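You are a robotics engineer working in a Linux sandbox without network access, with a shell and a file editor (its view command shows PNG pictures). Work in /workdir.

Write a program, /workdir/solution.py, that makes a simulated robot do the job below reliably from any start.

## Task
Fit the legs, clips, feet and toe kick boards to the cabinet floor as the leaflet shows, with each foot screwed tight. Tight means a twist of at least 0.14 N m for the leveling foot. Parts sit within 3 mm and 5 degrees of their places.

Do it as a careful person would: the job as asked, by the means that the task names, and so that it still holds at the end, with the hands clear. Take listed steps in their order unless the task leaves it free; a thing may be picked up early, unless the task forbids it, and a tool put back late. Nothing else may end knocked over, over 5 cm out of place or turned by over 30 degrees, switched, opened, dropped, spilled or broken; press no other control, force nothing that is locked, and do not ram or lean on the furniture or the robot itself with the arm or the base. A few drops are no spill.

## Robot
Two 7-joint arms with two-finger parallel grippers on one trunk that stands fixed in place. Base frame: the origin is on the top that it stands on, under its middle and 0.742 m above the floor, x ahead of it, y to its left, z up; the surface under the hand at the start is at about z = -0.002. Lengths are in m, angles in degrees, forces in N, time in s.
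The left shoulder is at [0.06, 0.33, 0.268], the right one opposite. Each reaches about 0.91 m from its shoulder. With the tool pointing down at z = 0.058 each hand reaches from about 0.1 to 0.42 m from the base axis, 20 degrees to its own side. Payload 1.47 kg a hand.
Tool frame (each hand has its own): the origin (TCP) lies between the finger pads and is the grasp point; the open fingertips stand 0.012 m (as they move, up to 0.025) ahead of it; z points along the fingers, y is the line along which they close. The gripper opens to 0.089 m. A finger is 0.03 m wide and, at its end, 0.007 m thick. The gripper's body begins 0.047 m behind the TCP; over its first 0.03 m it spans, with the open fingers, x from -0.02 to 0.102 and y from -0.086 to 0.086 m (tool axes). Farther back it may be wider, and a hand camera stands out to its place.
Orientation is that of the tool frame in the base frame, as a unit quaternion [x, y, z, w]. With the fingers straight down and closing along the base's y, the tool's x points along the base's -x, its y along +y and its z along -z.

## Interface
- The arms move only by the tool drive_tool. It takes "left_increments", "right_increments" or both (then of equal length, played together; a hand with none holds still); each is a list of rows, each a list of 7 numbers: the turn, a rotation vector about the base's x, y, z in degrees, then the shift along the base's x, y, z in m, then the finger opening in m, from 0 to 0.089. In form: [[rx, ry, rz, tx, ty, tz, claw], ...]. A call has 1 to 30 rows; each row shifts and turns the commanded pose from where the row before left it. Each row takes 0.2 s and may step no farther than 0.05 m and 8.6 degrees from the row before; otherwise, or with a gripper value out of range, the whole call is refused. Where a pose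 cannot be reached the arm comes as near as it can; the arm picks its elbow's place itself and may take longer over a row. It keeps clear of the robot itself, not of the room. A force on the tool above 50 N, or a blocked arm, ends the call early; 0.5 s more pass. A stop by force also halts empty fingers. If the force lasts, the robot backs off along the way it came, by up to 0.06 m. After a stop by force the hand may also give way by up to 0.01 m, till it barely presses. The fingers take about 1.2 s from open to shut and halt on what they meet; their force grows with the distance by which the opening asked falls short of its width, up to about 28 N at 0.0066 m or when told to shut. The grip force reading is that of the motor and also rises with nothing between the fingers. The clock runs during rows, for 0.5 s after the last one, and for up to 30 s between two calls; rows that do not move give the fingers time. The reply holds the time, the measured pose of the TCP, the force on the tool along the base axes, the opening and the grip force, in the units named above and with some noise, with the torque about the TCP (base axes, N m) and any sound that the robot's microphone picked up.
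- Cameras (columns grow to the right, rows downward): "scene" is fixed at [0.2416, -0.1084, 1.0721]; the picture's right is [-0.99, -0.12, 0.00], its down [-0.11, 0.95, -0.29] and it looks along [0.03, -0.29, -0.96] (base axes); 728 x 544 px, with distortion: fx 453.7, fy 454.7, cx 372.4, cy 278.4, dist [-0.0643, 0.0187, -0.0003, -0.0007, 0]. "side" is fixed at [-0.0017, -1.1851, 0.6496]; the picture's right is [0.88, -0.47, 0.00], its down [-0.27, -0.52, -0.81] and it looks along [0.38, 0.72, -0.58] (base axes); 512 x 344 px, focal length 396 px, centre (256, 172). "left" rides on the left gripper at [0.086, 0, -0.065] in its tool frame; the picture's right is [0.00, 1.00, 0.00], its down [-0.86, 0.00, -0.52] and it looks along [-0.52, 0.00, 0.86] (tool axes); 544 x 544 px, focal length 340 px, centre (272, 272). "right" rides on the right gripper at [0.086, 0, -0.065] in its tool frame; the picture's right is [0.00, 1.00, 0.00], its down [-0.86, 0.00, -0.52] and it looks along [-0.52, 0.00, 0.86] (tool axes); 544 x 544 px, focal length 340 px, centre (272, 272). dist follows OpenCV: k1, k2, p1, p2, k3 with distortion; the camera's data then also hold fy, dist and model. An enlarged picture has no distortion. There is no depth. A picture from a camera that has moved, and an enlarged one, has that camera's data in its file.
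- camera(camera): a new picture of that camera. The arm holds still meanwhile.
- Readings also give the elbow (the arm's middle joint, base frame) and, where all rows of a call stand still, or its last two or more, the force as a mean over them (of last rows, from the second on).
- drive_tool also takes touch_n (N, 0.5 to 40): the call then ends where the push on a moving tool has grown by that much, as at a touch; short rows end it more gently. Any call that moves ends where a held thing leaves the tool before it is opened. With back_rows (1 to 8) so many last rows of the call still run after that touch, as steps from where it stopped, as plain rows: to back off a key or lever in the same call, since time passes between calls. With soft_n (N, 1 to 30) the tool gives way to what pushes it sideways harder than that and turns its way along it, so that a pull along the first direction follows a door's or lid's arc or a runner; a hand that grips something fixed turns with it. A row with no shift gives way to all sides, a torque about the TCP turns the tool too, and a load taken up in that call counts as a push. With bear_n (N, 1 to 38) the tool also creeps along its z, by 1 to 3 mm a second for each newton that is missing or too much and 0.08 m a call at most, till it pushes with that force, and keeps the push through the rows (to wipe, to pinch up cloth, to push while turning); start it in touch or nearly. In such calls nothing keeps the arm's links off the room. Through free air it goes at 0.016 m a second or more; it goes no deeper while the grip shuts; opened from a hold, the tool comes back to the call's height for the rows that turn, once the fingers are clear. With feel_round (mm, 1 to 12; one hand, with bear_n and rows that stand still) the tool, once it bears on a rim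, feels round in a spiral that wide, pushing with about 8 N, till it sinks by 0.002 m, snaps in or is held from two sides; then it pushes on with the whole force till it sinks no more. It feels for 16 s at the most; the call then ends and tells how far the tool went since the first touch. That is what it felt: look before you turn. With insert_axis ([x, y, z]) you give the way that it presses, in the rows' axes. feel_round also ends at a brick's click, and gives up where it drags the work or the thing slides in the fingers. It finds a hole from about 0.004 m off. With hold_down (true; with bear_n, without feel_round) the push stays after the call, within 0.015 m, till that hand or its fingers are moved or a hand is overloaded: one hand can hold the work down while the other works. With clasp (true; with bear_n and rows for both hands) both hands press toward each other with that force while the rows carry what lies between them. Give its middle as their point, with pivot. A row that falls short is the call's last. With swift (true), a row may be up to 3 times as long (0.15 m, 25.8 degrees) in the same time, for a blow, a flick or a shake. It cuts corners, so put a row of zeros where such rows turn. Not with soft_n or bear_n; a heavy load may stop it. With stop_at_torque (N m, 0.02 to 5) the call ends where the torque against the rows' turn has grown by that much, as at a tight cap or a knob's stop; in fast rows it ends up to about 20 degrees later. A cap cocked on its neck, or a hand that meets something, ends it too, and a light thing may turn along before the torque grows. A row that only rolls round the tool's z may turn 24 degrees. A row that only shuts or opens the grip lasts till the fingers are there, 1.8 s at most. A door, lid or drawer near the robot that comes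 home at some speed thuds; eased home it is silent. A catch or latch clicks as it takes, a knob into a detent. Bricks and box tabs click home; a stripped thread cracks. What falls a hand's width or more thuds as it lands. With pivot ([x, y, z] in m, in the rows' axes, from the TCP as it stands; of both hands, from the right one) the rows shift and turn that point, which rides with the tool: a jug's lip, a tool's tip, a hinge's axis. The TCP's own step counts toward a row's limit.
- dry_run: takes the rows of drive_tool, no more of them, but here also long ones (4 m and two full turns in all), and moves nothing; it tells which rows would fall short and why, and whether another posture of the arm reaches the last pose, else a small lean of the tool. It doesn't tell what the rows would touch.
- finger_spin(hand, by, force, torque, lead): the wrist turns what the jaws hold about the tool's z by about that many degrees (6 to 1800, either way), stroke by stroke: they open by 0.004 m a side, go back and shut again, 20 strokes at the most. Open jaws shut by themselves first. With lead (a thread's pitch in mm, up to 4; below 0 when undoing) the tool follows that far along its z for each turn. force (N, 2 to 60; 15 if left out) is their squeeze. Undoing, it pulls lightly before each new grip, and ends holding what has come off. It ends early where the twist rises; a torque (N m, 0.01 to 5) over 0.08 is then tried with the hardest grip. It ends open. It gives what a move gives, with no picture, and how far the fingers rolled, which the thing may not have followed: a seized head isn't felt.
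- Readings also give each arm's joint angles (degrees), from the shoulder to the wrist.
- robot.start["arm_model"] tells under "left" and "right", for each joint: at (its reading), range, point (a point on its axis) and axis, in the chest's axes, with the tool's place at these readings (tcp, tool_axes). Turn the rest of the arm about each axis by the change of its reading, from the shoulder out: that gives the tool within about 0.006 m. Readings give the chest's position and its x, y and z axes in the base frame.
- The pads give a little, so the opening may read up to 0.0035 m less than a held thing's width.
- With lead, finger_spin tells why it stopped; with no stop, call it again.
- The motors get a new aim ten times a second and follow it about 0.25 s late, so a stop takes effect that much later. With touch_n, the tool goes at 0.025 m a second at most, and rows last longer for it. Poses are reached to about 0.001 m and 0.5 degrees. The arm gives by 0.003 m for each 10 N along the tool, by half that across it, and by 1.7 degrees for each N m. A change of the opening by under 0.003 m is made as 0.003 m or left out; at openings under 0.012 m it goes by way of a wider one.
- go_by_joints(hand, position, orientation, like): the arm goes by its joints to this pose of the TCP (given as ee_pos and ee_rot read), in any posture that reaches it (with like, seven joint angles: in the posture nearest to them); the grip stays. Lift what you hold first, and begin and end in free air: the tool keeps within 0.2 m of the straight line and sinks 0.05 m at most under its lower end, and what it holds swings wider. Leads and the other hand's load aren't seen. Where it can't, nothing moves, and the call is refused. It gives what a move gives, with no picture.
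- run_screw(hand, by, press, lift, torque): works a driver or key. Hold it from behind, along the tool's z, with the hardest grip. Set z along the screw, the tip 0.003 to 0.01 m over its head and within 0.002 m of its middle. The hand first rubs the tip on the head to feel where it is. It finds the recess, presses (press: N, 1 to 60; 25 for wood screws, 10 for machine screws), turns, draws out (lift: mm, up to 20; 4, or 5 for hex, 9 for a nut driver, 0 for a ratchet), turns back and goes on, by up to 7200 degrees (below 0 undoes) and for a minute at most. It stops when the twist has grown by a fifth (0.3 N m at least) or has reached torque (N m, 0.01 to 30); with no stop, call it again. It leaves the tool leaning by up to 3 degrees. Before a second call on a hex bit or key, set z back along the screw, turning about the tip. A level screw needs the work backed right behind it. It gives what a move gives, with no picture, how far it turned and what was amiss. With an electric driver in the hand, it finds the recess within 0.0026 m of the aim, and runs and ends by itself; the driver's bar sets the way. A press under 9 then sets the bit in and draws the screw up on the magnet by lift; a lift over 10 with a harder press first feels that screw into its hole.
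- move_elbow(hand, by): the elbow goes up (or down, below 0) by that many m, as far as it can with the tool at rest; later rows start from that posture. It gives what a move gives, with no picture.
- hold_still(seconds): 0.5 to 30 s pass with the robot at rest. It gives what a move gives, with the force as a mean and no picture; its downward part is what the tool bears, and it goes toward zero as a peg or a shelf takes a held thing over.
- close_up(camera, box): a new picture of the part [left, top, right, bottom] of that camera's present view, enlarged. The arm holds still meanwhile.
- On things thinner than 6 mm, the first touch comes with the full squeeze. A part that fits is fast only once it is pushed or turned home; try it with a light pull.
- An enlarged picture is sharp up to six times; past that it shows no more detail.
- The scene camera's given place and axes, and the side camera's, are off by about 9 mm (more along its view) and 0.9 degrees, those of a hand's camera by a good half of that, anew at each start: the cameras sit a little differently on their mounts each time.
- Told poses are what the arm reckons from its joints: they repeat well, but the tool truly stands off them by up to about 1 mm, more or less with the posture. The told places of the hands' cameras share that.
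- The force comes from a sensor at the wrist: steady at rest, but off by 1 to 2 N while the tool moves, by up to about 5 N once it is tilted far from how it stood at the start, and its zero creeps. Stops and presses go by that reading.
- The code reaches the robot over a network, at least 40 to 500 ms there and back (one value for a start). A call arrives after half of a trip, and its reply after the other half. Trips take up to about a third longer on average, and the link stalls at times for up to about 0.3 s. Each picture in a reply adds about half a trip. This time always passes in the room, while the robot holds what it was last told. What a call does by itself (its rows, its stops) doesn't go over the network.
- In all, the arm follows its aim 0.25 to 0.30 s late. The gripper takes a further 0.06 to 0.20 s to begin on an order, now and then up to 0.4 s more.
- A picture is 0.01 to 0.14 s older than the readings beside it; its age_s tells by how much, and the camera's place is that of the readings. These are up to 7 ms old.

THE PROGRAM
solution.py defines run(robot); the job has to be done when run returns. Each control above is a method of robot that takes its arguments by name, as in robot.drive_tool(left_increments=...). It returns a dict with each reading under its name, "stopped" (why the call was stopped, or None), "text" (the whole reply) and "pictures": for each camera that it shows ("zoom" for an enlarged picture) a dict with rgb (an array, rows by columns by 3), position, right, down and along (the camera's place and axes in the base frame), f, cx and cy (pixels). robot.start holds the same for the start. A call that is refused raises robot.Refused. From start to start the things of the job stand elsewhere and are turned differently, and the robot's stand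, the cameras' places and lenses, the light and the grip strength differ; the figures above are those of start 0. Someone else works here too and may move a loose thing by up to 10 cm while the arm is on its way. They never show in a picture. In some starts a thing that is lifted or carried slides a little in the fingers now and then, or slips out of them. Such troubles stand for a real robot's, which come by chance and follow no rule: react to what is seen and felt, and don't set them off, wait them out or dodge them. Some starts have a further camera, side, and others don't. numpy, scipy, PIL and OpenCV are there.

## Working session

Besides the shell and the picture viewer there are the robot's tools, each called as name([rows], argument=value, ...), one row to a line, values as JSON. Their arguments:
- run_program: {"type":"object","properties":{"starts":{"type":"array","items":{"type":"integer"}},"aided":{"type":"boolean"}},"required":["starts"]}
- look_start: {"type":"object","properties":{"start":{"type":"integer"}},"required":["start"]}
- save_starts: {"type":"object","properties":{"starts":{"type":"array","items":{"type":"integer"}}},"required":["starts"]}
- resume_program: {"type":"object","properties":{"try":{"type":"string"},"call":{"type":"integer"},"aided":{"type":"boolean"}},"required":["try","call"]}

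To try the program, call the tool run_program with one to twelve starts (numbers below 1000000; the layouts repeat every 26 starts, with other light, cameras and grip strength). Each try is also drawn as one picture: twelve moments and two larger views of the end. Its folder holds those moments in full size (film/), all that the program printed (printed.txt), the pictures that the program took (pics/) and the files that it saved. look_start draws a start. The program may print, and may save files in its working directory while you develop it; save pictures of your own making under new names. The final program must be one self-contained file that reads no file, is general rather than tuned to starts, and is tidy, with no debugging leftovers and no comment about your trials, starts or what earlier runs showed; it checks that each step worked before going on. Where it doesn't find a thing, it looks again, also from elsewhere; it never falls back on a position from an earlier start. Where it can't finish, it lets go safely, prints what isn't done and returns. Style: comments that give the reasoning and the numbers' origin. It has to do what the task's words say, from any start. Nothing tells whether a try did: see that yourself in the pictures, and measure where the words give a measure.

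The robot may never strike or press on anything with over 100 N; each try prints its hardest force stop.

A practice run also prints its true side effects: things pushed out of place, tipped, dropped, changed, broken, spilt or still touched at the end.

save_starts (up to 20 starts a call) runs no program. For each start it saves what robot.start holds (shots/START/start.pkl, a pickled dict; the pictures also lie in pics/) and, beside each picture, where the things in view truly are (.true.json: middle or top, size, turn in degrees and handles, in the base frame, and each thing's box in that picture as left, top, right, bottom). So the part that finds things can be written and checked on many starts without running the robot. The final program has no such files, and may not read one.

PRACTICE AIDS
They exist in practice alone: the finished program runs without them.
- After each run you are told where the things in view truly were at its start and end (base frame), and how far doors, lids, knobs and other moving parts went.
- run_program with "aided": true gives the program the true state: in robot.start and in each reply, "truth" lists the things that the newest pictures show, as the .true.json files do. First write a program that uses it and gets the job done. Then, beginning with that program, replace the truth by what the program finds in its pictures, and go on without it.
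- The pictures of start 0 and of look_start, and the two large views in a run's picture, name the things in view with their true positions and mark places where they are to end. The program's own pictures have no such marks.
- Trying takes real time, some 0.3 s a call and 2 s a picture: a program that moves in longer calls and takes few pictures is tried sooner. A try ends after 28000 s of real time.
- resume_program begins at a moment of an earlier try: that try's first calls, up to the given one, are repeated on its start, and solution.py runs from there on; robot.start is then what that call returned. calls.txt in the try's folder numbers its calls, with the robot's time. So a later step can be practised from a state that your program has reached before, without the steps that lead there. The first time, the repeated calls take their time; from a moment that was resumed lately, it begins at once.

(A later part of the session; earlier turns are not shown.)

```bash
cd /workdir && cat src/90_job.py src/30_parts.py
```

```text
# ---------------------------------------------------------------- the job

PATIENCE = 7  # After so many setbacks with no further part fitted, the job is given up.


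class Job:
    """The order of the work, and what to do when a step goes wrong."""

    def __init__(self, robot):
        self.scene = Scene()
        self.mover = Mover(robot, self.scene)
        self.watcher = Watcher(self.scene, self.mover)
        self.planner = Planner(self.scene, self.mover)
        self.fitter = Fitter(self.scene, self.mover, self.watcher, self.planner)
        self.surveyed = self.made_room = False

    def advance(self, kind):
        """Does the next step for one kind of part; False if none is left."""
        scene, planner, fitter = self.scene, self.planner, self.fitter
        started = [thing for thing in scene.all(kind)
                   if thing.seat is not None and not thing.home and len(thing.tries) < 3]
        if not started and not scene.free_seats(kind):
            return False
        loose = [thing for thing in scene.loose(kind) if len(thing.tries) < 2 * PATIENCE]
        ways = ((planner.direct, fitter.fit_part), (planner.handing_over, fitter.hand_over),
                (planner.detour, fitter.move_aside), (planner.towing, fitter.slide),
                (planner.clearing, fitter.move_aside))
        # A part that has fallen onto the work comes first, as it may be in the others' way.
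        steps = [(started, planner.regrip, fitter.finish),
                 *[(filter(scene.on_work, loose), *way) for way in ways],
                 *[(loose, *way) for way in ways]]
        for things, make_plan, carry_out in steps:
            for plan in filter(None, map(make_plan, things)):
                carry_out(plan)
                return True
        for thing in scene.loose(kind):  # They may not lie as thought, so they are sought afresh.
            scene.forget(thing)
        raise Setback(f'no {kind.name} can be found and reached')

    def work(self):
        if not self.surveyed:
            self.watcher.survey()
            self.surveyed = True
        plan = None if self.made_room else self.planner.roomier_floor()
        if plan:
            self.fitter.slide(plan)
        self.made_room = True
        small = [thing for kind in (LEG, CLIP, FOOT) for thing in self.scene.loose(kind)]
        for plan in filter(None, map(self.planner.detour, filter(self.planner.hemmed_in, small))):
            self.fitter.move_aside(plan)
        while any(map(self.advance, SEATS)):
            pass
        self.watcher.look_again(self.scene.floor.middle())
        if any(map(self.advance, SEATS)):
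            raise Setback('the last look showed that more was to be done')

    def free_hands(self):
        """Opens each hand or sets down what it carries, and lifts it clear of the work."""
        for arm in self.mover.arms:
            if not arm.held and not arm.opening:
                self.fitter.let_go(arm)
        for arm in self.mover.arms:
            self.mover.lift_clear(arm)
            if arm.held:
                self.fitter.set_down(arm, self.planner.resting_place(arm))

    def missing(self):
        return {kind.name: kind.count - sum(thing.home for thing in self.scene.all(kind))
                for kind in SEATS}

    def persevere(self):
        """Works, and after each setback looks again where it came, till nothing more helps."""
        trouble, setbacks = None, []
        while len(setbacks) < 5 * PATIENCE and setbacks.count(self.missing()) < PATIENCE:
            try:
                self.free_hands()
                if self.surveyed:
                    self.watcher.look_again(trouble)
                self.work()
                return
            except (Setback, ValueError, cv2.error) as setback:
                # A fit or a search that has too little to work on fails with the latter two.
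                print(f'Setback: {setback}.')
                trouble = np.r_[self.mover.busy.tool[:2, 3], self.scene.table]
                setbacks.append(self.missing())

    def retire(self):
        """Leaves both hands empty and clear of the work, as far as each step allows."""
        with contextlib.suppress(Setback):
            self.free_hands()
        for arm in self.mover.arms:
            with contextlib.suppress(Setback):
                if arm.held:  # No way to a free place: it is lowered onto whatever is below.
                    self.mover.rise(arm, self.scene.table - arm.tool[2, 3], pace=3, touch_n=4)
                    self.fitter.let_go(arm)
                    self.mover.lift_clear(arm)
                self.mover.park(arm)


def run(robot):
    job = Job(robot)
    job.persevere()
    job.retire()
    undone = [f'{name} ({count} of them)' for name, count in job.missing().items() if count]
    print(f'Not fitted: {", ".join(undone)}.' if undone else 'All parts are fitted.')
# ---------------------------------------------------------------- the things of the job

def edges_of(block, rounding=0.0, hollow=False):
    """Points on a block's edges: each with the normals of the two faces that meet there, the
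    radius by which the edge is rounded, and whether it shows other than as an outline.
    Of a hollow, only the rim round its mouth is given."""
    x, y, z = np.eye(3)
    core = block.half - rounding
    rows = []
    if block.round:
        around = turn('z', np.linspace(0, 360, int(10 + block.half[0]), False))[:, :3, 0]
        for out, up in itertools.product(around, (z,) if hollow else (z, -z)):
            rows.append([*(out + up) * core, *(-out if hollow else out), *up, rounding, 1])
        if not hollow:
            for a, b, height in itertools.product((x, -x), (y, -y), (-0.6, -0.2, 0.2, 0.6)):
                rows.append([*z * core * height, *a, *b, block.half[0], 0])
    else:
        for a, b in itertools.combinations((x, -x, y, -y, -z, z), 2):
            along = np.cross(a, b) * core
            if along.any() and (b is z or not hollow):
                count = int(1.7 * norm(along) ** 0.5)
                for share in (2 * np.arange(count) + 1) / count - 1:
                    rows.append([*(a + b) * core + 0.93 * share * along,
                                 *(-a if hollow else a), *b, rounding, 1])
    rows = np.array(rows)
    rotation = block.pose[:3, :3].T
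    return np.c_[apply(block.pose, rows[:, :3]), rows[:, 3:6] @ rotation,
                 rows[:, 6:9] @ rotation, rows[:, 9:]]


def square_ring(outer, inner, low, high):
    wall = box((outer - inner) / 2, outer, low, high, (outer + inner) / 4)
    return [wall.at(turn('z', angle)) for angle in (0, 90, 180, 270)]


def tilted(angles, spins):
    """Tilts by these angles to all sides, of a thing that is alike after 1 / spins of a turn."""
    return [turn('y', angle) @ turn('z', side)
            for angle in angles for side in range(0, 360 // spins, 45)]


class Kind:
    """The shape and looks of one kind of thing.

    colour: its main one.  colours: that of each block.  marks: points on it, by colour.
    rests: the ways it can lie, as turns from upright.
    tilts: the same for when it leans; the search finds it from 20 degrees off one of these.
    spins: how many turns about its z leave it alike.  twins: moves that leave it nearly alike.
    flips: the half turns among those that only a detail tells apart.
    """

    def __init__(self, name, count, colour, blocks, edges, holes=(), marks=None, colours=(),
                 rests=(), tilts=(), spins=1, twins=(), flips=()):
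        self.name, self.count, self.colour, self.blocks = name, count, colour, blocks
        self.colours = colours or [colour] * len(blocks)
        self.spins, self.twins, self.flips = spins, [*twins, *flips], flips
        edges = np.vstack(edges)
        # Where one block carries on another's face there is no edge to be seen.
        beside = edges[:, :3] + (edges[:, 9:10] + 0.6) * edges[:, 3:6] - 0.3 * edges[:, 6:9]
        self.edges = np.vstack([edges[self.distance(beside) > 0],
                                *[edges_of(hole, hollow=True) for hole in holes]])
        # Round a detail in another colour, the main one lies on the outer side of the edge.
        nearest = np.argmin([block.distance(self.edges[:, :3]) for block in blocks], 0)
        self.sides = np.where(np.array(self.colours)[nearest, None] == colour, 1, -1)
        self.skin = np.vstack([edges_of(block)[:, :3] for block in blocks])
        low, high = self.skin.min(0), self.skin.max(0)
        self.middle, self.size = (low + high) / 2, (high - low).max()
        self.rests = [self.resting(rest) for rest in (np.eye(4), *rests)]
        self.layings = [self.resting(rest) for rest in (np.eye(4), *rests) if not rest[2, 3]]
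        self.leanings = self.layings + [self.resting(tilt) for tilt in tilts]
        self.grain = max(3.0, self.size / 55)  # The step of the coarse search.
        points = np.random.default_rng(0).uniform(low - 2, high + 2, (9000, 3))
        for hole in holes:
            points = points[(hole.distance(points) > 2) | (not hole.round)]
        points = points[np.abs(self.distance(points) - 1) < 1][:400]
        self.marks = {key: self.on_surface(np.array(at, float))
                      for key, at in {colour: points, **(marks or {})}.items()}

    def distance(self, points):
        return np.min([block.distance(points) for block in self.blocks], 0)

    def on_surface(self, points):
        """The points brought to the surface along the slope of the distance, and its normals."""
        depth = self.distance(points)[:, None]
        normals = unit(self.distance(points[:, None] + 0.01 * np.eye(3)) - depth)
        return points - depth * normals, normals

    def resting(self, rotation):
        """Its pose when turned like this on a table, with its middle over the origin."""
        x, y, _ = rotation[:3, :3] @ self.middle
        return shift(-x, -y, -(self.skin @ rotation[2, :3]).min()) @ rotation

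    def outline(self, pose, eye):
        """The edge points that show from the eye, and at each the way out of the main colour."""
        eye = apply(inv(pose), eye)[0]
        centres, a, b, radii, creases = np.split(self.edges, [3, 6, 9, 10], 1)
        sight = unit(eye - centres)
        faces = sum((normal * sight).sum(1, keepdims=True) > 0 for normal in (a, b))
        across = unit(np.cross(np.cross(a, b), sight))
        across *= np.sign((across * (a + b)).sum(1, keepdims=True) + 1e-9)
        out = np.where(faces == 1, across, unit(a + b))
        points = centres + radii * out
        hidden = self.hides(np.vstack([points + out, centres + (radii + 0.7) * (a + b) * creases]),
                            eye).reshape(2, -1).all(0)
        shows = ((faces == 1) | (faces * creases == 2))[:, 0] & ~hidden
        return apply(pose, points[shows]), (across * self.sides)[shows] @ pose[:3, :3].T

    def tops(self, colour, pose, eye):
        """The marks that show from the eye. Side faces mirror the green mat, which spoils all
        colours but gold, so the other marks have to face up."""
        points, normals = self.marks[colour]
        eye = apply(inv(pose), eye)[0]
        toward = unit(eye - points) if colour == 'gold' else pose[2, :3]
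        points = (points + 0.5 * normals)[(normals * toward).sum(1) > 0.4]
        return apply(pose, points[~self.hides(points, eye)])

    def hides(self, points, eye):
        return np.any([block.hides(points, eye, 0.2) for block in self.blocks], 0)

    def balls(self, pose):
        return np.c_[apply(pose, self.skin[::2]), np.zeros(len(self.skin[::2]))]


# The sizes are the parts' own; the details were measured in close-ups. Each kind's frame is under
# its middle when it stands upright; the clip's is under the middle of its square.
SOCKETS = [shift(x, y, 21) for x in (-90, 90) for y in (-52.3, 52.3)]
EYE = 33.0  # From the middle of a clip's square to its eye, along x.
PIN = 16.0  # From a board's mid-plane to its pins, along y.


def make_floor():
    panel, plate, socket = box(260, 230, 0, 18), box(68, 50, -3, 0), box(42, 42, 0, 18)
    screws = [cylinder(7, 0, 1, x).at(place) for place in SOCKETS for x in (-28, 28)]
    blocks = [panel, *[block.at(place) for place in SOCKETS for block in (plate, socket)]]
    marks = {'wood': list(itertools.product((-120, -30, 30, 120), (-105, 0, 105), [18])),
             'black': [place[:3, 3] + [x, y, 0] for place in SOCKETS
                       for x in (-28, 28) for y in (-15, 15)]}
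    return Kind('cabinet floor', 1, 'wood', blocks, [edges_of(block) for block in blocks], screws,
                marks, ['wood'] + ['black'] * 8, spins=2)


def make_leg():
    bar = box(30, 30, 0, 85)
    return Kind('leg', 4, 'grey', [bar], [edges_of(bar, 1.5)],
                holes=[cylinder(19.5, 84, 85), cylinder(16.5, 60, 84.6)],
                rests=[turn('y', 90)], tilts=tilted((25, 50, 72), 4), spins=4,
                flips=[shift(z=85) @ turn('y', 180)])


def make_clip():
    neck, eye = box(8, 10, 0, 14, 23), cylinder(15.6, 0, 14, EYE)
    edges = [edges_of(block) for block in (box(40.2, 40.2, 0, 14), neck, eye)]
    flip = shift(z=14) @ turn('x', 180)
    holes = [hole.at(side) for side in (np.eye(4), flip)
             for hole in (box(31.2, 31.2, 0, 14), cylinder(8.2, 0, 13.6, EYE))]
    return Kind('clip', 4, 'white', [*square_ring(40.2, 31.2, 0, 14), neck, eye], edges, holes,
                rests=[turn('y', -90), turn('x', 90), turn('x', -90)], tilts=tilted((30, 62), 1))


def make_foot():
    head, stem, tip = cylinder(43.8, 22.5, 35), cylinder(14.6, 3, 22.5), cylinder(9, 0, 3)
    # It can also lie on rim and tip, stand on its rim like a wheel, or lie on its head.
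    return Kind('foot', 4, 'black', [head, stem, tip], [edges_of(head, 1), edges_of(stem, 1)],
                rests=[shift(z=5), turn('y', 51), turn('y', 90), turn('y', 180)],
                tilts=tilted((25, 120, 150), 24), spins=24, flips=[shift(z=57.5) @ turn('y', 180)])


def make_board():
    plank = box(260, 12, 0, 90)
    brackets = [box(10, 14.5, 38, 42, x, 13.25) for x in (-90, 90)]
    pins = [cylinder(6, 21, 38, x, PIN) for x in (-90, 90)]
    marks = {'steel': [(x, 14, 42) for x in (-90, 90)] + [(x, PIN + 3, 31) for x in (-90, 90)],
             'gold': [(x, -6, 78) for x in range(-100, 101, 50)]}
    flips = [shift(z=45) @ turn(axis, 180) @ shift(z=-45) for axis in 'zyx']
    # It can also stand in its stand, lie on its striped face, or lie on its pins and top edge.
    return Kind('board', 2, 'black', [plank, *brackets, *pins],
                [edges_of(block) for block in (plank, *brackets)], marks=marks,
                colours=['black'] + ['steel'] * 4,
                rests=[shift(z=5), turn('x', 90), turn('x', -106.8)],
                tilts=turn('x', [25, -25, 50, -50, 70, -70, -90, 110, -125]),
                twins=[shift(12), shift(-12)], flips=flips)


def make_holder():
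    bar = box(44, 260, 0, 26)
    holes = [cylinder(18, 5, 26, 0, y) for y in (-108, -36, 36, 108)]
    return Kind('foot holder', 1, 'wood', [bar], [edges_of(bar)], holes, spins=2,
                twins=[shift(y=72), shift(y=-72)])


def make_stand():
    rails = [box(150, 15, 0, 17, 0, y) for y in (-14.5, 14.5)]
    return Kind('board stand', 2, 'wood', rails, [edges_of(rail) for rail in rails], spins=2)


def make_leaflet():
    slope = shift(y=-95.5, z=1) @ turn('x', -30)
    base, sheet = box(420, 193, 0, 3), box(420, 2, 0, 304).at(slope)
    ribs = [box(4, 96 - y, 0, 1.6 * (y + 96), x, (96 + y) / 2)
            for x in (-140, 140) for y in (-50, 0, 30)]
    # Only the base and the sheet's margin are sure to be free of print.
    margin = [(x, -2, z) for x in both(204) for z in range(60, 300, 40)]
    margin += [(x, -2, 297) for x in range(-160, 161, 40)]
    blank = [*itertools.product(both(0, 100, 195), (30, 80), [4]), *apply(slope, margin)]
    # Ribs and print look like its ends, so it is tried all along its length, in steps a fit spans.
    twins = [turn('z', a) @ shift(x) for x in both(0, 28, 56, 84, 112, 0) for a in (0, 180)]
    return Kind('leaflet', 4, 'paper', [base, sheet, *ribs], [edges_of(base), edges_of(sheet)],
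                marks={'paper': blank}, twins=twins)


FLOOR, LEG, CLIP, FOOT, BOARD = make_floor(), make_leg(), make_clip(), make_foot(), make_board()
HOLDER, STAND, LEAFLET = make_holder(), make_stand(), make_leaflet()
STEM = Kind('stem', 4, 'black', FOOT.blocks, [edges_of(FOOT.blocks[1], 1)])  # That of a foot.

# Where the leaflet puts each part, in the cabinet floor's frame and in the leaflet's order: the
# clips lie on the sockets with their eyes to the long edges, and the boards' pins drop into these.
SEATS = {LEG: SOCKETS,
         CLIP: [place @ shift(z=18) @ turn('z', 90 * np.sign(place[1, 3])) for place in SOCKETS],
         FOOT: [place @ shift(z=65) for place in SOCKETS],
         BOARD: [turn('z', side) @ shift(0, -52.3 - EYE - PIN, 18) for side in (0, 180)]}
# How far above its seat each part meets the mouth of socket, leg or eye.
ENTRY = {LEG: 18, CLIP: 67, FOOT: 20, BOARD: 14}


class Thing:
    def __init__(self, kind, pose):
        self.kind, self.pose = kind, pose
        self.seat = None  # Once it is set in: its place in the cabinet floor's frame.
        self.home = False  # Whether it was felt to be right down, or tight.
        self.missed = False  # Whether a look from above has failed to show it.
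        self.sure = 0.0  # The evidence that it is the way round that it is taken to be.
        self.tries = []  # The arms and grips that were used on it, so that others get a turn.

    def blocks(self):
        return [block.at(self.pose) for block in self.kind.blocks]

    def middle(self):
        return apply(self.pose, self.kind.middle)[0]
```

```bash
cd /workdir && cat src/70_grips.py
```

```text
# ---------------------------------------------------------------- choosing grips

GAPE = 16.0  # The fingers come down this much wider than the thing.
HOVER = shift(z=8)  # From this high over the table, a thing is set down by feel.
BACK_OFF = shift(z=-90)  # Along the tool: the way in and out when a board changes hands.


class Grip(namedtuple('Grip', 'tool width fits')):
    """The tool's pose in a thing's frame and the width between the pads. A grip that `fits` is
    good for fitting the thing, the others only for bringing it where it is easier to take."""

    gape = GAPE
    excess = 2.0  # The fingers may halt this much wider than they should.

    def opening(self):
        return min(self.width + self.gape, WIDEST) if self.width else 0

    def balls(self):
        return np.vstack([hand_balls(self.width), hand_balls(self.opening())])

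    def clear_of(self, kind):
        """Whether only the pads touch the thing."""
        balls = hand_balls(self.width)
        return (kind.distance(apply(self.tool, balls[:, :3])) > balls[:, 3] - 1).all()

    def on(self, pose, back=0.0):
        """The tool's pose at a thing that lies like this, or so far back on the way there."""
        return shift(z=back) @ pose @ self.tool

    def passes(self, kind, pose):
        """Whether the open fingers come down past a thing. They have to point within 60 degrees of
        straight down and close within 25 of level; a round thing has a side where it is level."""
        _, slant, upward = pose[2] @ self.tool[:, :3]
        if upward > -0.5 or abs(slant) > (0.14 if kind is FOOT else 0.42):
            return False
        return abs(slant) < 0.14 or self.misses(kind, pose)

    def misses(self, kind, pose):
        balls = hand_balls(self.opening())
        way = apply(np.array([self.on(pose, back) for back in range(0, 40, 5)]), balls[:, :3])
        return clearance(way, balls[:, 3], Thing(kind, pose).blocks()).min() > 1


class EdgeGrip(Grip):
    """A grip on an edge of a fallen board that its pins or its stand keep off the table. The hand
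    comes along its fingers, and one fingertip goes under the edge. It slopes by 52 degrees or more,
    so that the knuckles clear the foot holder; the board lines up with the pads as it is lifted."""

    gape, excess = 28.0, 26.0

    def on(self, pose, back=0.0):
        tool, pads = pose @ self.tool, fingertip(self.opening()) - 3.5
        steeper = np.clip(52 + np.degrees(np.arcsin(np.clip(tool[2, 2], -1, 1))), 0, 55)
        return (tool @ shift(z=pads) @ turn('x', steeper * np.sign(tool[2, 1]))
                @ shift(z=-pads - back))

    def passes(self, kind, pose):
        return self.on(pose)[2, 2] < -0.55 and self.misses(kind, pose)


def grip_at(point, yaw, lean, beyond, width, fits, aside=0):
    """A grip with the fingertips `beyond` a point of the thing and `aside` from it."""
    return Grip(shift(*point) @ down(yaw, lean) @ shift(aside, 0, beyond - fingertip(width)),
                width, fits)


def clip_grips():
    """A leaning finger stays back so far that its corner, 15 mm off its middle, is 2.4 mm above
    the table. Only pads beside the middle of the square can push a clip down without cocking it."""
    spans = (0, 0, 40.2), (10.4, 90, 60.9), (EYE, 0, 15.6)  # Across, lengthwise, and by the eye.
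    for (x, yaw, width), aside, lean, side in itertools.product(
            spans, both(0, 10, 18), both(0, 15, 25, 35, 45), (0, 180)):
        beyond = (4.6 - 15 * abs(np.sin(np.radians(lean)))) / np.cos(np.radians(lean))
        # The pad's low corner has to lie well on the side face; on the round eye it has to reach
        # 4 mm to both sides of the middle, or the eye is squeezed out.
        off = abs(aside - 0.3 * lean)
        point = apply(shift(x, 0, 7) @ turn('z', yaw + side), np.array([aside, 0, 0]))[0]
        grip = grip_at(point, yaw + side, lean, beyond, width, not x and off < 5)
        if off <= (10 if x else 18) and grip.clear_of(CLIP):
            yield grip


def endwise_grips(height, half, sides):
    """Grips on the two ends of a thing that lies on one of these sides, `half` from its axis."""
    return [Grip(shift(z=height / 2) @ turn('z', side) @ turn('x', 90)
                 @ grip_at((0, 0, half - 15), yaw, lean, 0, height, False).tool, height, False)
            for side in sides for yaw in (0, 180) for lean in both(0, 20, 40)]


def toppled_foot_grips():
    """A foot that lies on rim and tip is 43 to 46 mm wide from every side, so the fingers can come
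    straight down at any yaw that has room. The low side of its rim is 8 mm above the table."""
    for (above, aside), yaw in itertools.product(((2.5, 0), (5, 0), (4, 5), (4, -5)),
                                                 range(0, 360, 20)):
        grip = grip_at((5, 0, above), yaw, 0, 0, 44.5, False, aside)
        yield grip._replace(tool=inv(FOOT.resting(turn('y', 51))) @ grip.tool)


def bracket_grips():
    """A board that lies flat is too wide for the fingers, but its 10 mm brackets are not. The tool
    comes at several slopes to the board's face, and stays 2 mm off it."""
    for slope, x, side in itertools.product((90, 65, 115, 135), (-90, 90), (1, -1)):
        grip = grip_at((x, 8, 39), 90 * side, -slope * side, 0, 10, False,
                       15 * side * np.sign(90 - slope))
        if grip.clear_of(BOARD):
            yield grip


def edge_grips():
    """On a board's top edge and, beside the pins, on its bottom edge. There the ends come first,
    since the stand may lie hidden under the middle."""
    upturned = shift(z=90) @ turn('y', 180)
    for top, places in (True, both(0, 40, 70, 110)), (False, both(110, 70, 40, 0)):
        for yaw, x in itertools.product((0, 180), places):
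            tool = grip_at((x, 0, 90), yaw, 0, 21, 12, top).tool
            yield EdgeGrip(tool if top else upturned @ tool, 12, top)


# The handiest come first. Leaning grips get at things close to an arm's foot and at things that
# lie on their side.
GRIPS = {
    LEG: [grip_at((0, 0, 74), 0, lean, 24, 30, True) for lean in both(0, 20, 35, 50)]
    + [grip_at((0, 0, 58), 0, lean, beyond, 30, True) for beyond in (1.5, -4) for lean in both(45)]
    + [grip_at((0, 0, 42.5 + z), 0, lean, -2, 30, False)
       for z in both(0, 20, 38) for lean in both(90, 70, 110, 50, 130)]
    + endwise_grips(85, 15, [0])
    + [grip_at((-5 * side, 0, 75), 0, lean * side, 0, 30, False, -15 * side)  # By a corner.
       for lean in (45, 20) for side in (1, -1)],
    CLIP: list(clip_grips()) + endwise_grips(14, 20, [0, 90, 180]),
    FOOT: [grip_at((0, 0, 29), 0, lean, 4.5, 43.8, True, aside)
           for aside in both(0, 7) for lean in both(0, 15, 30)]
    + [grip_at((0, 0, 29), 0, 0, 1, 43.8, True)]
    + [grip_at((0, 0, 29), 0, lean, beyond, 43.8, False, aside)  # Deep, so the rim can't roll out.
       for beyond in (12, 8, 4.5) for aside in both(0, 7) for lean in both(51, 70, 90, 105)]
    + [grip_at((0, 0, 8), 0, lean, 2, 14.6, False) for lean in both(135, 122, 148, 165) + [180]]
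    + endwise_grips(35, 12, [0]) + list(toppled_foot_grips()),
    BOARD: [grip_at((x, 0, 85), yaw, lean, 24, 12, True)
            for x in both(0, 25, 50, 75, 100) for lean in (0, 15, -15, 30) for yaw in (0, 180)]
    + list(bracket_grips()) + list(edge_grips()),
    FLOOR: [grip_at(place[:3, 3] + [0, 0, 9], yaw, 0, 5, 42, False)
            for place in SOCKETS[:2] for yaw in (0, 90, 180, 270)]}
FITTING = {kind: [grip for grip in grips if grip.fits] for kind, grips in GRIPS.items()}

# How the tool gets to a thing: the thing's pose (one of those that look alike), the posture high
# above it, that at the grip, and how far apart the two are.
Approach = namedtuple('Approach', 'pose high low rise')
Plan = namedtuple('Plan', 'thing arm grip goal')


class Planner:
    def __init__(self, scene, mover):
        self.scene, self.mover = scene, mover

    def approaches(self, arm, thing, pose, grip):
        """The ways to a thing at this pose, those with most room for the hand first."""
        poses = pose @ turn('z', np.arange(0, 360, 360 / thing.kind.spins))
        poses = np.array([pose for pose in poses if grip.passes(thing.kind, pose)])
        if not len(poses):
            return
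        balls = grip.balls()
        centres = apply(np.array([grip.on(pose) for pose in poses]), balls[:, :3])
        room = clearance(centres, balls[:, 3], self.scene.blocks(thing))
        roomiest = np.argsort(-np.minimum(room, 20) - clearance(centres, balls[:, 3], COLUMNS) / 4)
        obstacles = self.scene.obstacles(thing)
        for pose in poses[roomiest[room[roomiest] >= HAND_ROOM]]:
            for rise in 140, 90:  # The first lifts a thing over all others.
                way = grip.on(pose, rise), grip.on(pose)
                found = self.mover.reach(arm, way, balls, obstacles)
                if found:
                    yield Approach(pose, found[0][0], found[0][-1], rise)
                    break

    def stroke(self, arm, foot, posture):
        """How many degrees the tool can turn a foot clockwise from this posture."""
        tool = arm.frames(posture)[0, 6]
        tools = [moved(tool, [0, 0, 0, 0, 0, -angle]) for angle in range(10, 330, 10)]
        return 10 * self.mover.gets_through(arm, posture, tools, GRIPS[FOOT][0].balls(),
                                            self.scene.obstacles(foot))

    def approach(self, arm, thing, pose, grip):
        """The best way down; to a foot on its thread, the one that leaves the longest stroke."""
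        ways = self.approaches(arm, thing, pose, grip)
        if thing.kind is FOOT and thing.seat is not None:
            return max(ways, key=lambda way: self.stroke(arm, thing, way.low), default=None)
        return next(ways, None)

    def over(self, seat):
        """Just above a seat, so that the parts that form it are no obstacle to the fingertips."""
        return shift(z=3) @ self.scene.floor.pose @ seat

    def takes(self, thing, pose, grips):
        """The arms and grips with which a thing can be taken."""
        arms = sorted(self.mover.arms, key=lambda arm: max(
            norm(arm.shoulder - each[:3, 3]) for each in (pose, self.scene.floor.pose)))
        pairs = sorted(((arm, grip) for grip in grips for arm in arms),
                       key=lambda pair: thing.tries.count((pair[0], id(pair[1]))) // 2)
        return ((arm, grip) for arm, grip in pairs if self.approach(arm, thing, pose, grip))

    def can_take(self, thing, pose):
        return any(self.takes(thing, pose, GRIPS[thing.kind]))

    def regrip(self, thing):
        """A plan for gripping a part in its seat. A foot is screwed by rolling the tool, so it has
        to be held along its axis, if possible by an arm that has room for a quarter turn."""
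        if thing.kind is FOOT:
            takes = sorted(self.takes(thing, thing.pose, GRIPS[FOOT][:1]), key=lambda take: -min(
                self.stroke(take[0], thing, self.approach(take[0], thing, thing.pose, take[1]).low),
                90))
        else:
            takes = self.takes(thing, thing.pose, FITTING[thing.kind])
        return next((Plan(thing, arm, grip, thing.seat) for arm, grip in takes), None)

    def direct(self, thing, pose=None):
        """A plan that brings a thing from its pose, or this one, straight to a free seat."""
        pose = thing.pose if pose is None else pose
        for arm, grip in self.takes(thing, pose, FITTING[thing.kind]):
            # Each arm leaves the other one the seats that are nearest to it.
            other = self.mover.other(arm).shoulder
            for seat in sorted(self.scene.free_seats(thing.kind),
                               key=lambda seat: -norm(self.over(seat)[:3, 3] - other)):
                if self.approach(arm, thing, self.over(seat), grip):
                    return Plan(thing, arm, grip, seat)
        return None

    def meeting(self, thing, giver, hold):
        """How a board that is held like this can change hands, midway between the arms and high
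        above the work: the other hand's grip on its top edge, and each arm's way in."""
        arms, balls = (giver, self.mover.other(giver)), hand_balls(WIDEST / 2)
        poses = [shift(330, 0, z) @ turn('z', yaw) @ turn('x', roll) @ shift(*-BOARD.middle)
                 for z in (250, 340, 400) for yaw in (0, 180) for roll in range(0, 360, 15)]
        options = [(grip, np.array([pose @ hold.tool, pose @ grip.tool]))
                   for pose in poses for grip in GRIPS[BOARD][:2]]
        for grip, tools in sorted(options, key=lambda option: option[1][:, 2, 2].max().round(2)):
            a, b = apply(tools, balls[:, :3])[:, None]
            # Each hand points across from its own side.
            if (all(tool[1, 2] * arm.side < 0 for arm, tool in zip(arms, tools))
                    and ball_gap(a, balls[:, 3], b, balls[:, 3]) > TRAVEL_ROOM):
                skyline = self.scene.skyline(thing)
                found = [self.mover.reach(arm, [tool @ BACK_OFF, tool], balls, skyline)
                         for arm, tool in zip(arms, tools)]
                if all(found):
                    return grip, *map(first, found)
        return None

    def handing_over(self, thing):
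        """A plan for a fallen board: the other hand takes it in the air and stands it on the mat,
        which has too little room to turn it upright in stages."""
        for arm, grip in self.takes(thing, thing.pose, GRIPS[BOARD]) if thing.kind is BOARD else ():
            meeting = not grip.fits and self.meeting(thing, arm, grip)
            if meeting and any(self.approach(self.mover.other(arm), thing, HOVER @ goal, meeting[0])
                               for goal in self.places(thing, BOARD.layings[:1])):
                return Plan(thing, arm, grip, meeting)
        return None

    def places(self, thing, rests):
        """Poses on bare mat to set a thing down in, the roomiest and nearest first. The mat's two
        ends come last: a part that slips there can bounce off the table."""
        scene = self.scene
        points, beyond = scene.mat[scene.mat[:, 3] > 50, :3], scene.mat[scene.mat[:, 3] <= 10, :3]
        room = np.min([block.distance(points) for block in scene.blocks(thing)]
                      + [norm(points[:, :2] - arm.shoulder[:2], axis=1) - 130
                         for arm in self.mover.arms], 0)
        y = points[:, 1]
        away = sum(norm(points - each.middle(), axis=1) for each in (thing, scene.floor))
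        away += 5 * np.maximum(150 - np.minimum(y - y.min(), y.max() - y), 0)
        spots, most = [], 40 if thing.kind is BOARD else 12  # Few of them will do for a board.
        for i in np.argsort(away / 10 - np.minimum(room, thing.kind.size / 2 + 70)):
            if (len(spots) < most and room[i] > 50
                    and all(norm(points[i] - spot) > 70 for spot in spots)):
                spots.append(points[i])
        goals = (shift(*spot) @ turn('z', yaw) @ rest
                 for rest, spot, yaw in itertools.product(rests, spots, range(0, 360, 45)))
        return (goal for goal in goals if scene.gap(thing, goal) > 25
                and thing.kind.blocks[0].at(goal).distance(beyond).min() > 10)

    def resting_place(self, arm):
        """Where to put a held thing down: on bare mat, in any way that it can lie or else just as
        it hangs now."""
        thing, hanging = arm.held, shift(*-arm.held.pose[:3, 3]) @ arm.held.pose
        for goal in self.places(thing, [*thing.kind.layings, thing.kind.resting(hanging)]):
            if self.approach(arm, thing, HOVER @ goal, arm.grip):
                return goal
        raise Setback(f'there is no place to put a {thing.kind.name} down')

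    def detour(self, thing, suits=lambda goal: True):
        """A plan that sets a thing down where it can be fitted from; failing that, more upright;
        failing that, in a roomy place, if possible one that allows a grip for fitting."""
        takes = list(itertools.islice(self.takes(thing, thing.pose, GRIPS[thing.kind]), 6))
        fallbacks = []
        for goal in filter(suits, self.places(thing, thing.kind.layings)) if takes else ():
            for arm, grip in takes:
                if all(self.approach(arm, thing, pose, grip) for pose in (goal, HOVER @ goal)):
                    if self.direct(thing, goal):
                        return Plan(thing, arm, grip, goal)
                    gain = goal[2, 2] - thing.pose[2, 2]  # The most upright ways come first.
                    if gain > 0.3 or (gain > -0.3 and apart(goal, thing.pose) > 100):
                        fallbacks.append(Plan(thing, arm, grip, goal))
                    break
        good = (plan for plan in fallbacks
                if any(self.takes(thing, plan.goal, FITTING[thing.kind])))
        return next(itertools.chain(good, fallbacks), None)

    def clearing(self, thing):
        """A plan that moves another loose part away, if that keeps the hand from this one."""
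        def far_off(other, pose):
            return min(block.at(pose).distance(thing.middle()) for block in other.kind.blocks) > 150

        for other in (other for kind in SEATS for other in self.scene.loose(kind)):
            if other is not thing and not far_off(other, other.pose):
                rest = [each for each in self.scene.things if each is not other]
                with self.scene.supposing(rest):
                    helps = self.can_take(thing, thing.pose) or self.towing(thing)
                plan = helps and self.detour(other, functools.partial(far_off, other))
                if plan:
                    return plan
        return None

    def towing(self, thing):
        """A plan that drags a lying part under the shut fingertips to where it can be gripped."""
        if self.can_take(thing, thing.pose):
            return None
        skin = apply(thing.pose, thing.kind.skin)
        top = shift(*skin[skin[:, 2] > skin[:, 2].max() - 3].mean(0)[:2], skin[:, 2].max() + 3)
        grips = [Grip(inv(thing.pose) @ top @ down(yaw, lean)
                      @ shift(15 * np.sign(lean), 0, -fingertip(0)), 0, False)
                 for lean in both(0, 20, 40) for yaw in range(0, 360, 30)]
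        takes = list(itertools.islice(self.takes(thing, thing.pose, grips), 12))
        ways = list(turn('z', np.arange(0, 360, 15))[:, :3, 0]) if takes else []
        for far in range(15, 180, 15):
            # It may brush other things by a few mm: they only steer it.
            ways = [way for way in ways
                    if self.scene.gap(thing, shift(*far * way[:2], 3) @ thing.pose) > -3]
            for way in ways:
                goal = shift(*far * way) @ thing.pose
                if self.can_take(thing, goal) and self.can_take(thing, shift(*-10 * way) @ goal):
                    for arm, grip in takes:
                        if all(self.approach(arm, thing, shift(*-back * way) @ goal, grip)
                               for back in range(0, far, 20)):
                            return Plan(thing, arm, grip, goal)
        return None

    def hemmed_in(self, thing):
        """Whether a part could no longer be taken once the legs stand in their sockets."""
        fitted = [Thing(kind, self.over(seat))
                  for kind in (LEG, CLIP, FOOT) for seat in SEATS[kind]]
        with self.scene.supposing(self.scene.things + fitted):
            return not self.can_take(thing, thing.pose)

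    def roomier_floor(self):
        """A plan that slides the cabinet floor away from an arm's foot, or None if it has room.
        The hand can turn freely only from 165 mm off an arm's axis; 40 mm is still in place."""
        floor = self.scene.floor
        seats = np.array([seat[:3, 3] for seat in SEATS[LEG] + SEATS[BOARD]])

        def cramp(pose):
            nearest = min(norm(apply(pose, seats)[:, :2] - arm.shoulder[:2], axis=1).min()
                          for arm in self.mover.arms)
            return max(165 - nearest, 0) + apart(pose, floor.pose) / 10

        goals = [shift(*way * far) @ floor.pose for far in range(10, 41, 5)
                 for way in turn('z', np.arange(0, 360, 15))[:, :3, 0]]
        for goal in sorted(goals, key=cramp):
            if cramp(goal) > cramp(floor.pose) - 3:
                return None
            if self.scene.gap(floor, goal) > min(self.scene.gap(floor, floor.pose), 5):
                for arm, grip in self.takes(floor, floor.pose, GRIPS[FLOOR]):
                    if self.approach(arm, floor, goal, grip):
                        return Plan(floor, arm, grip, goal)
        return None
```

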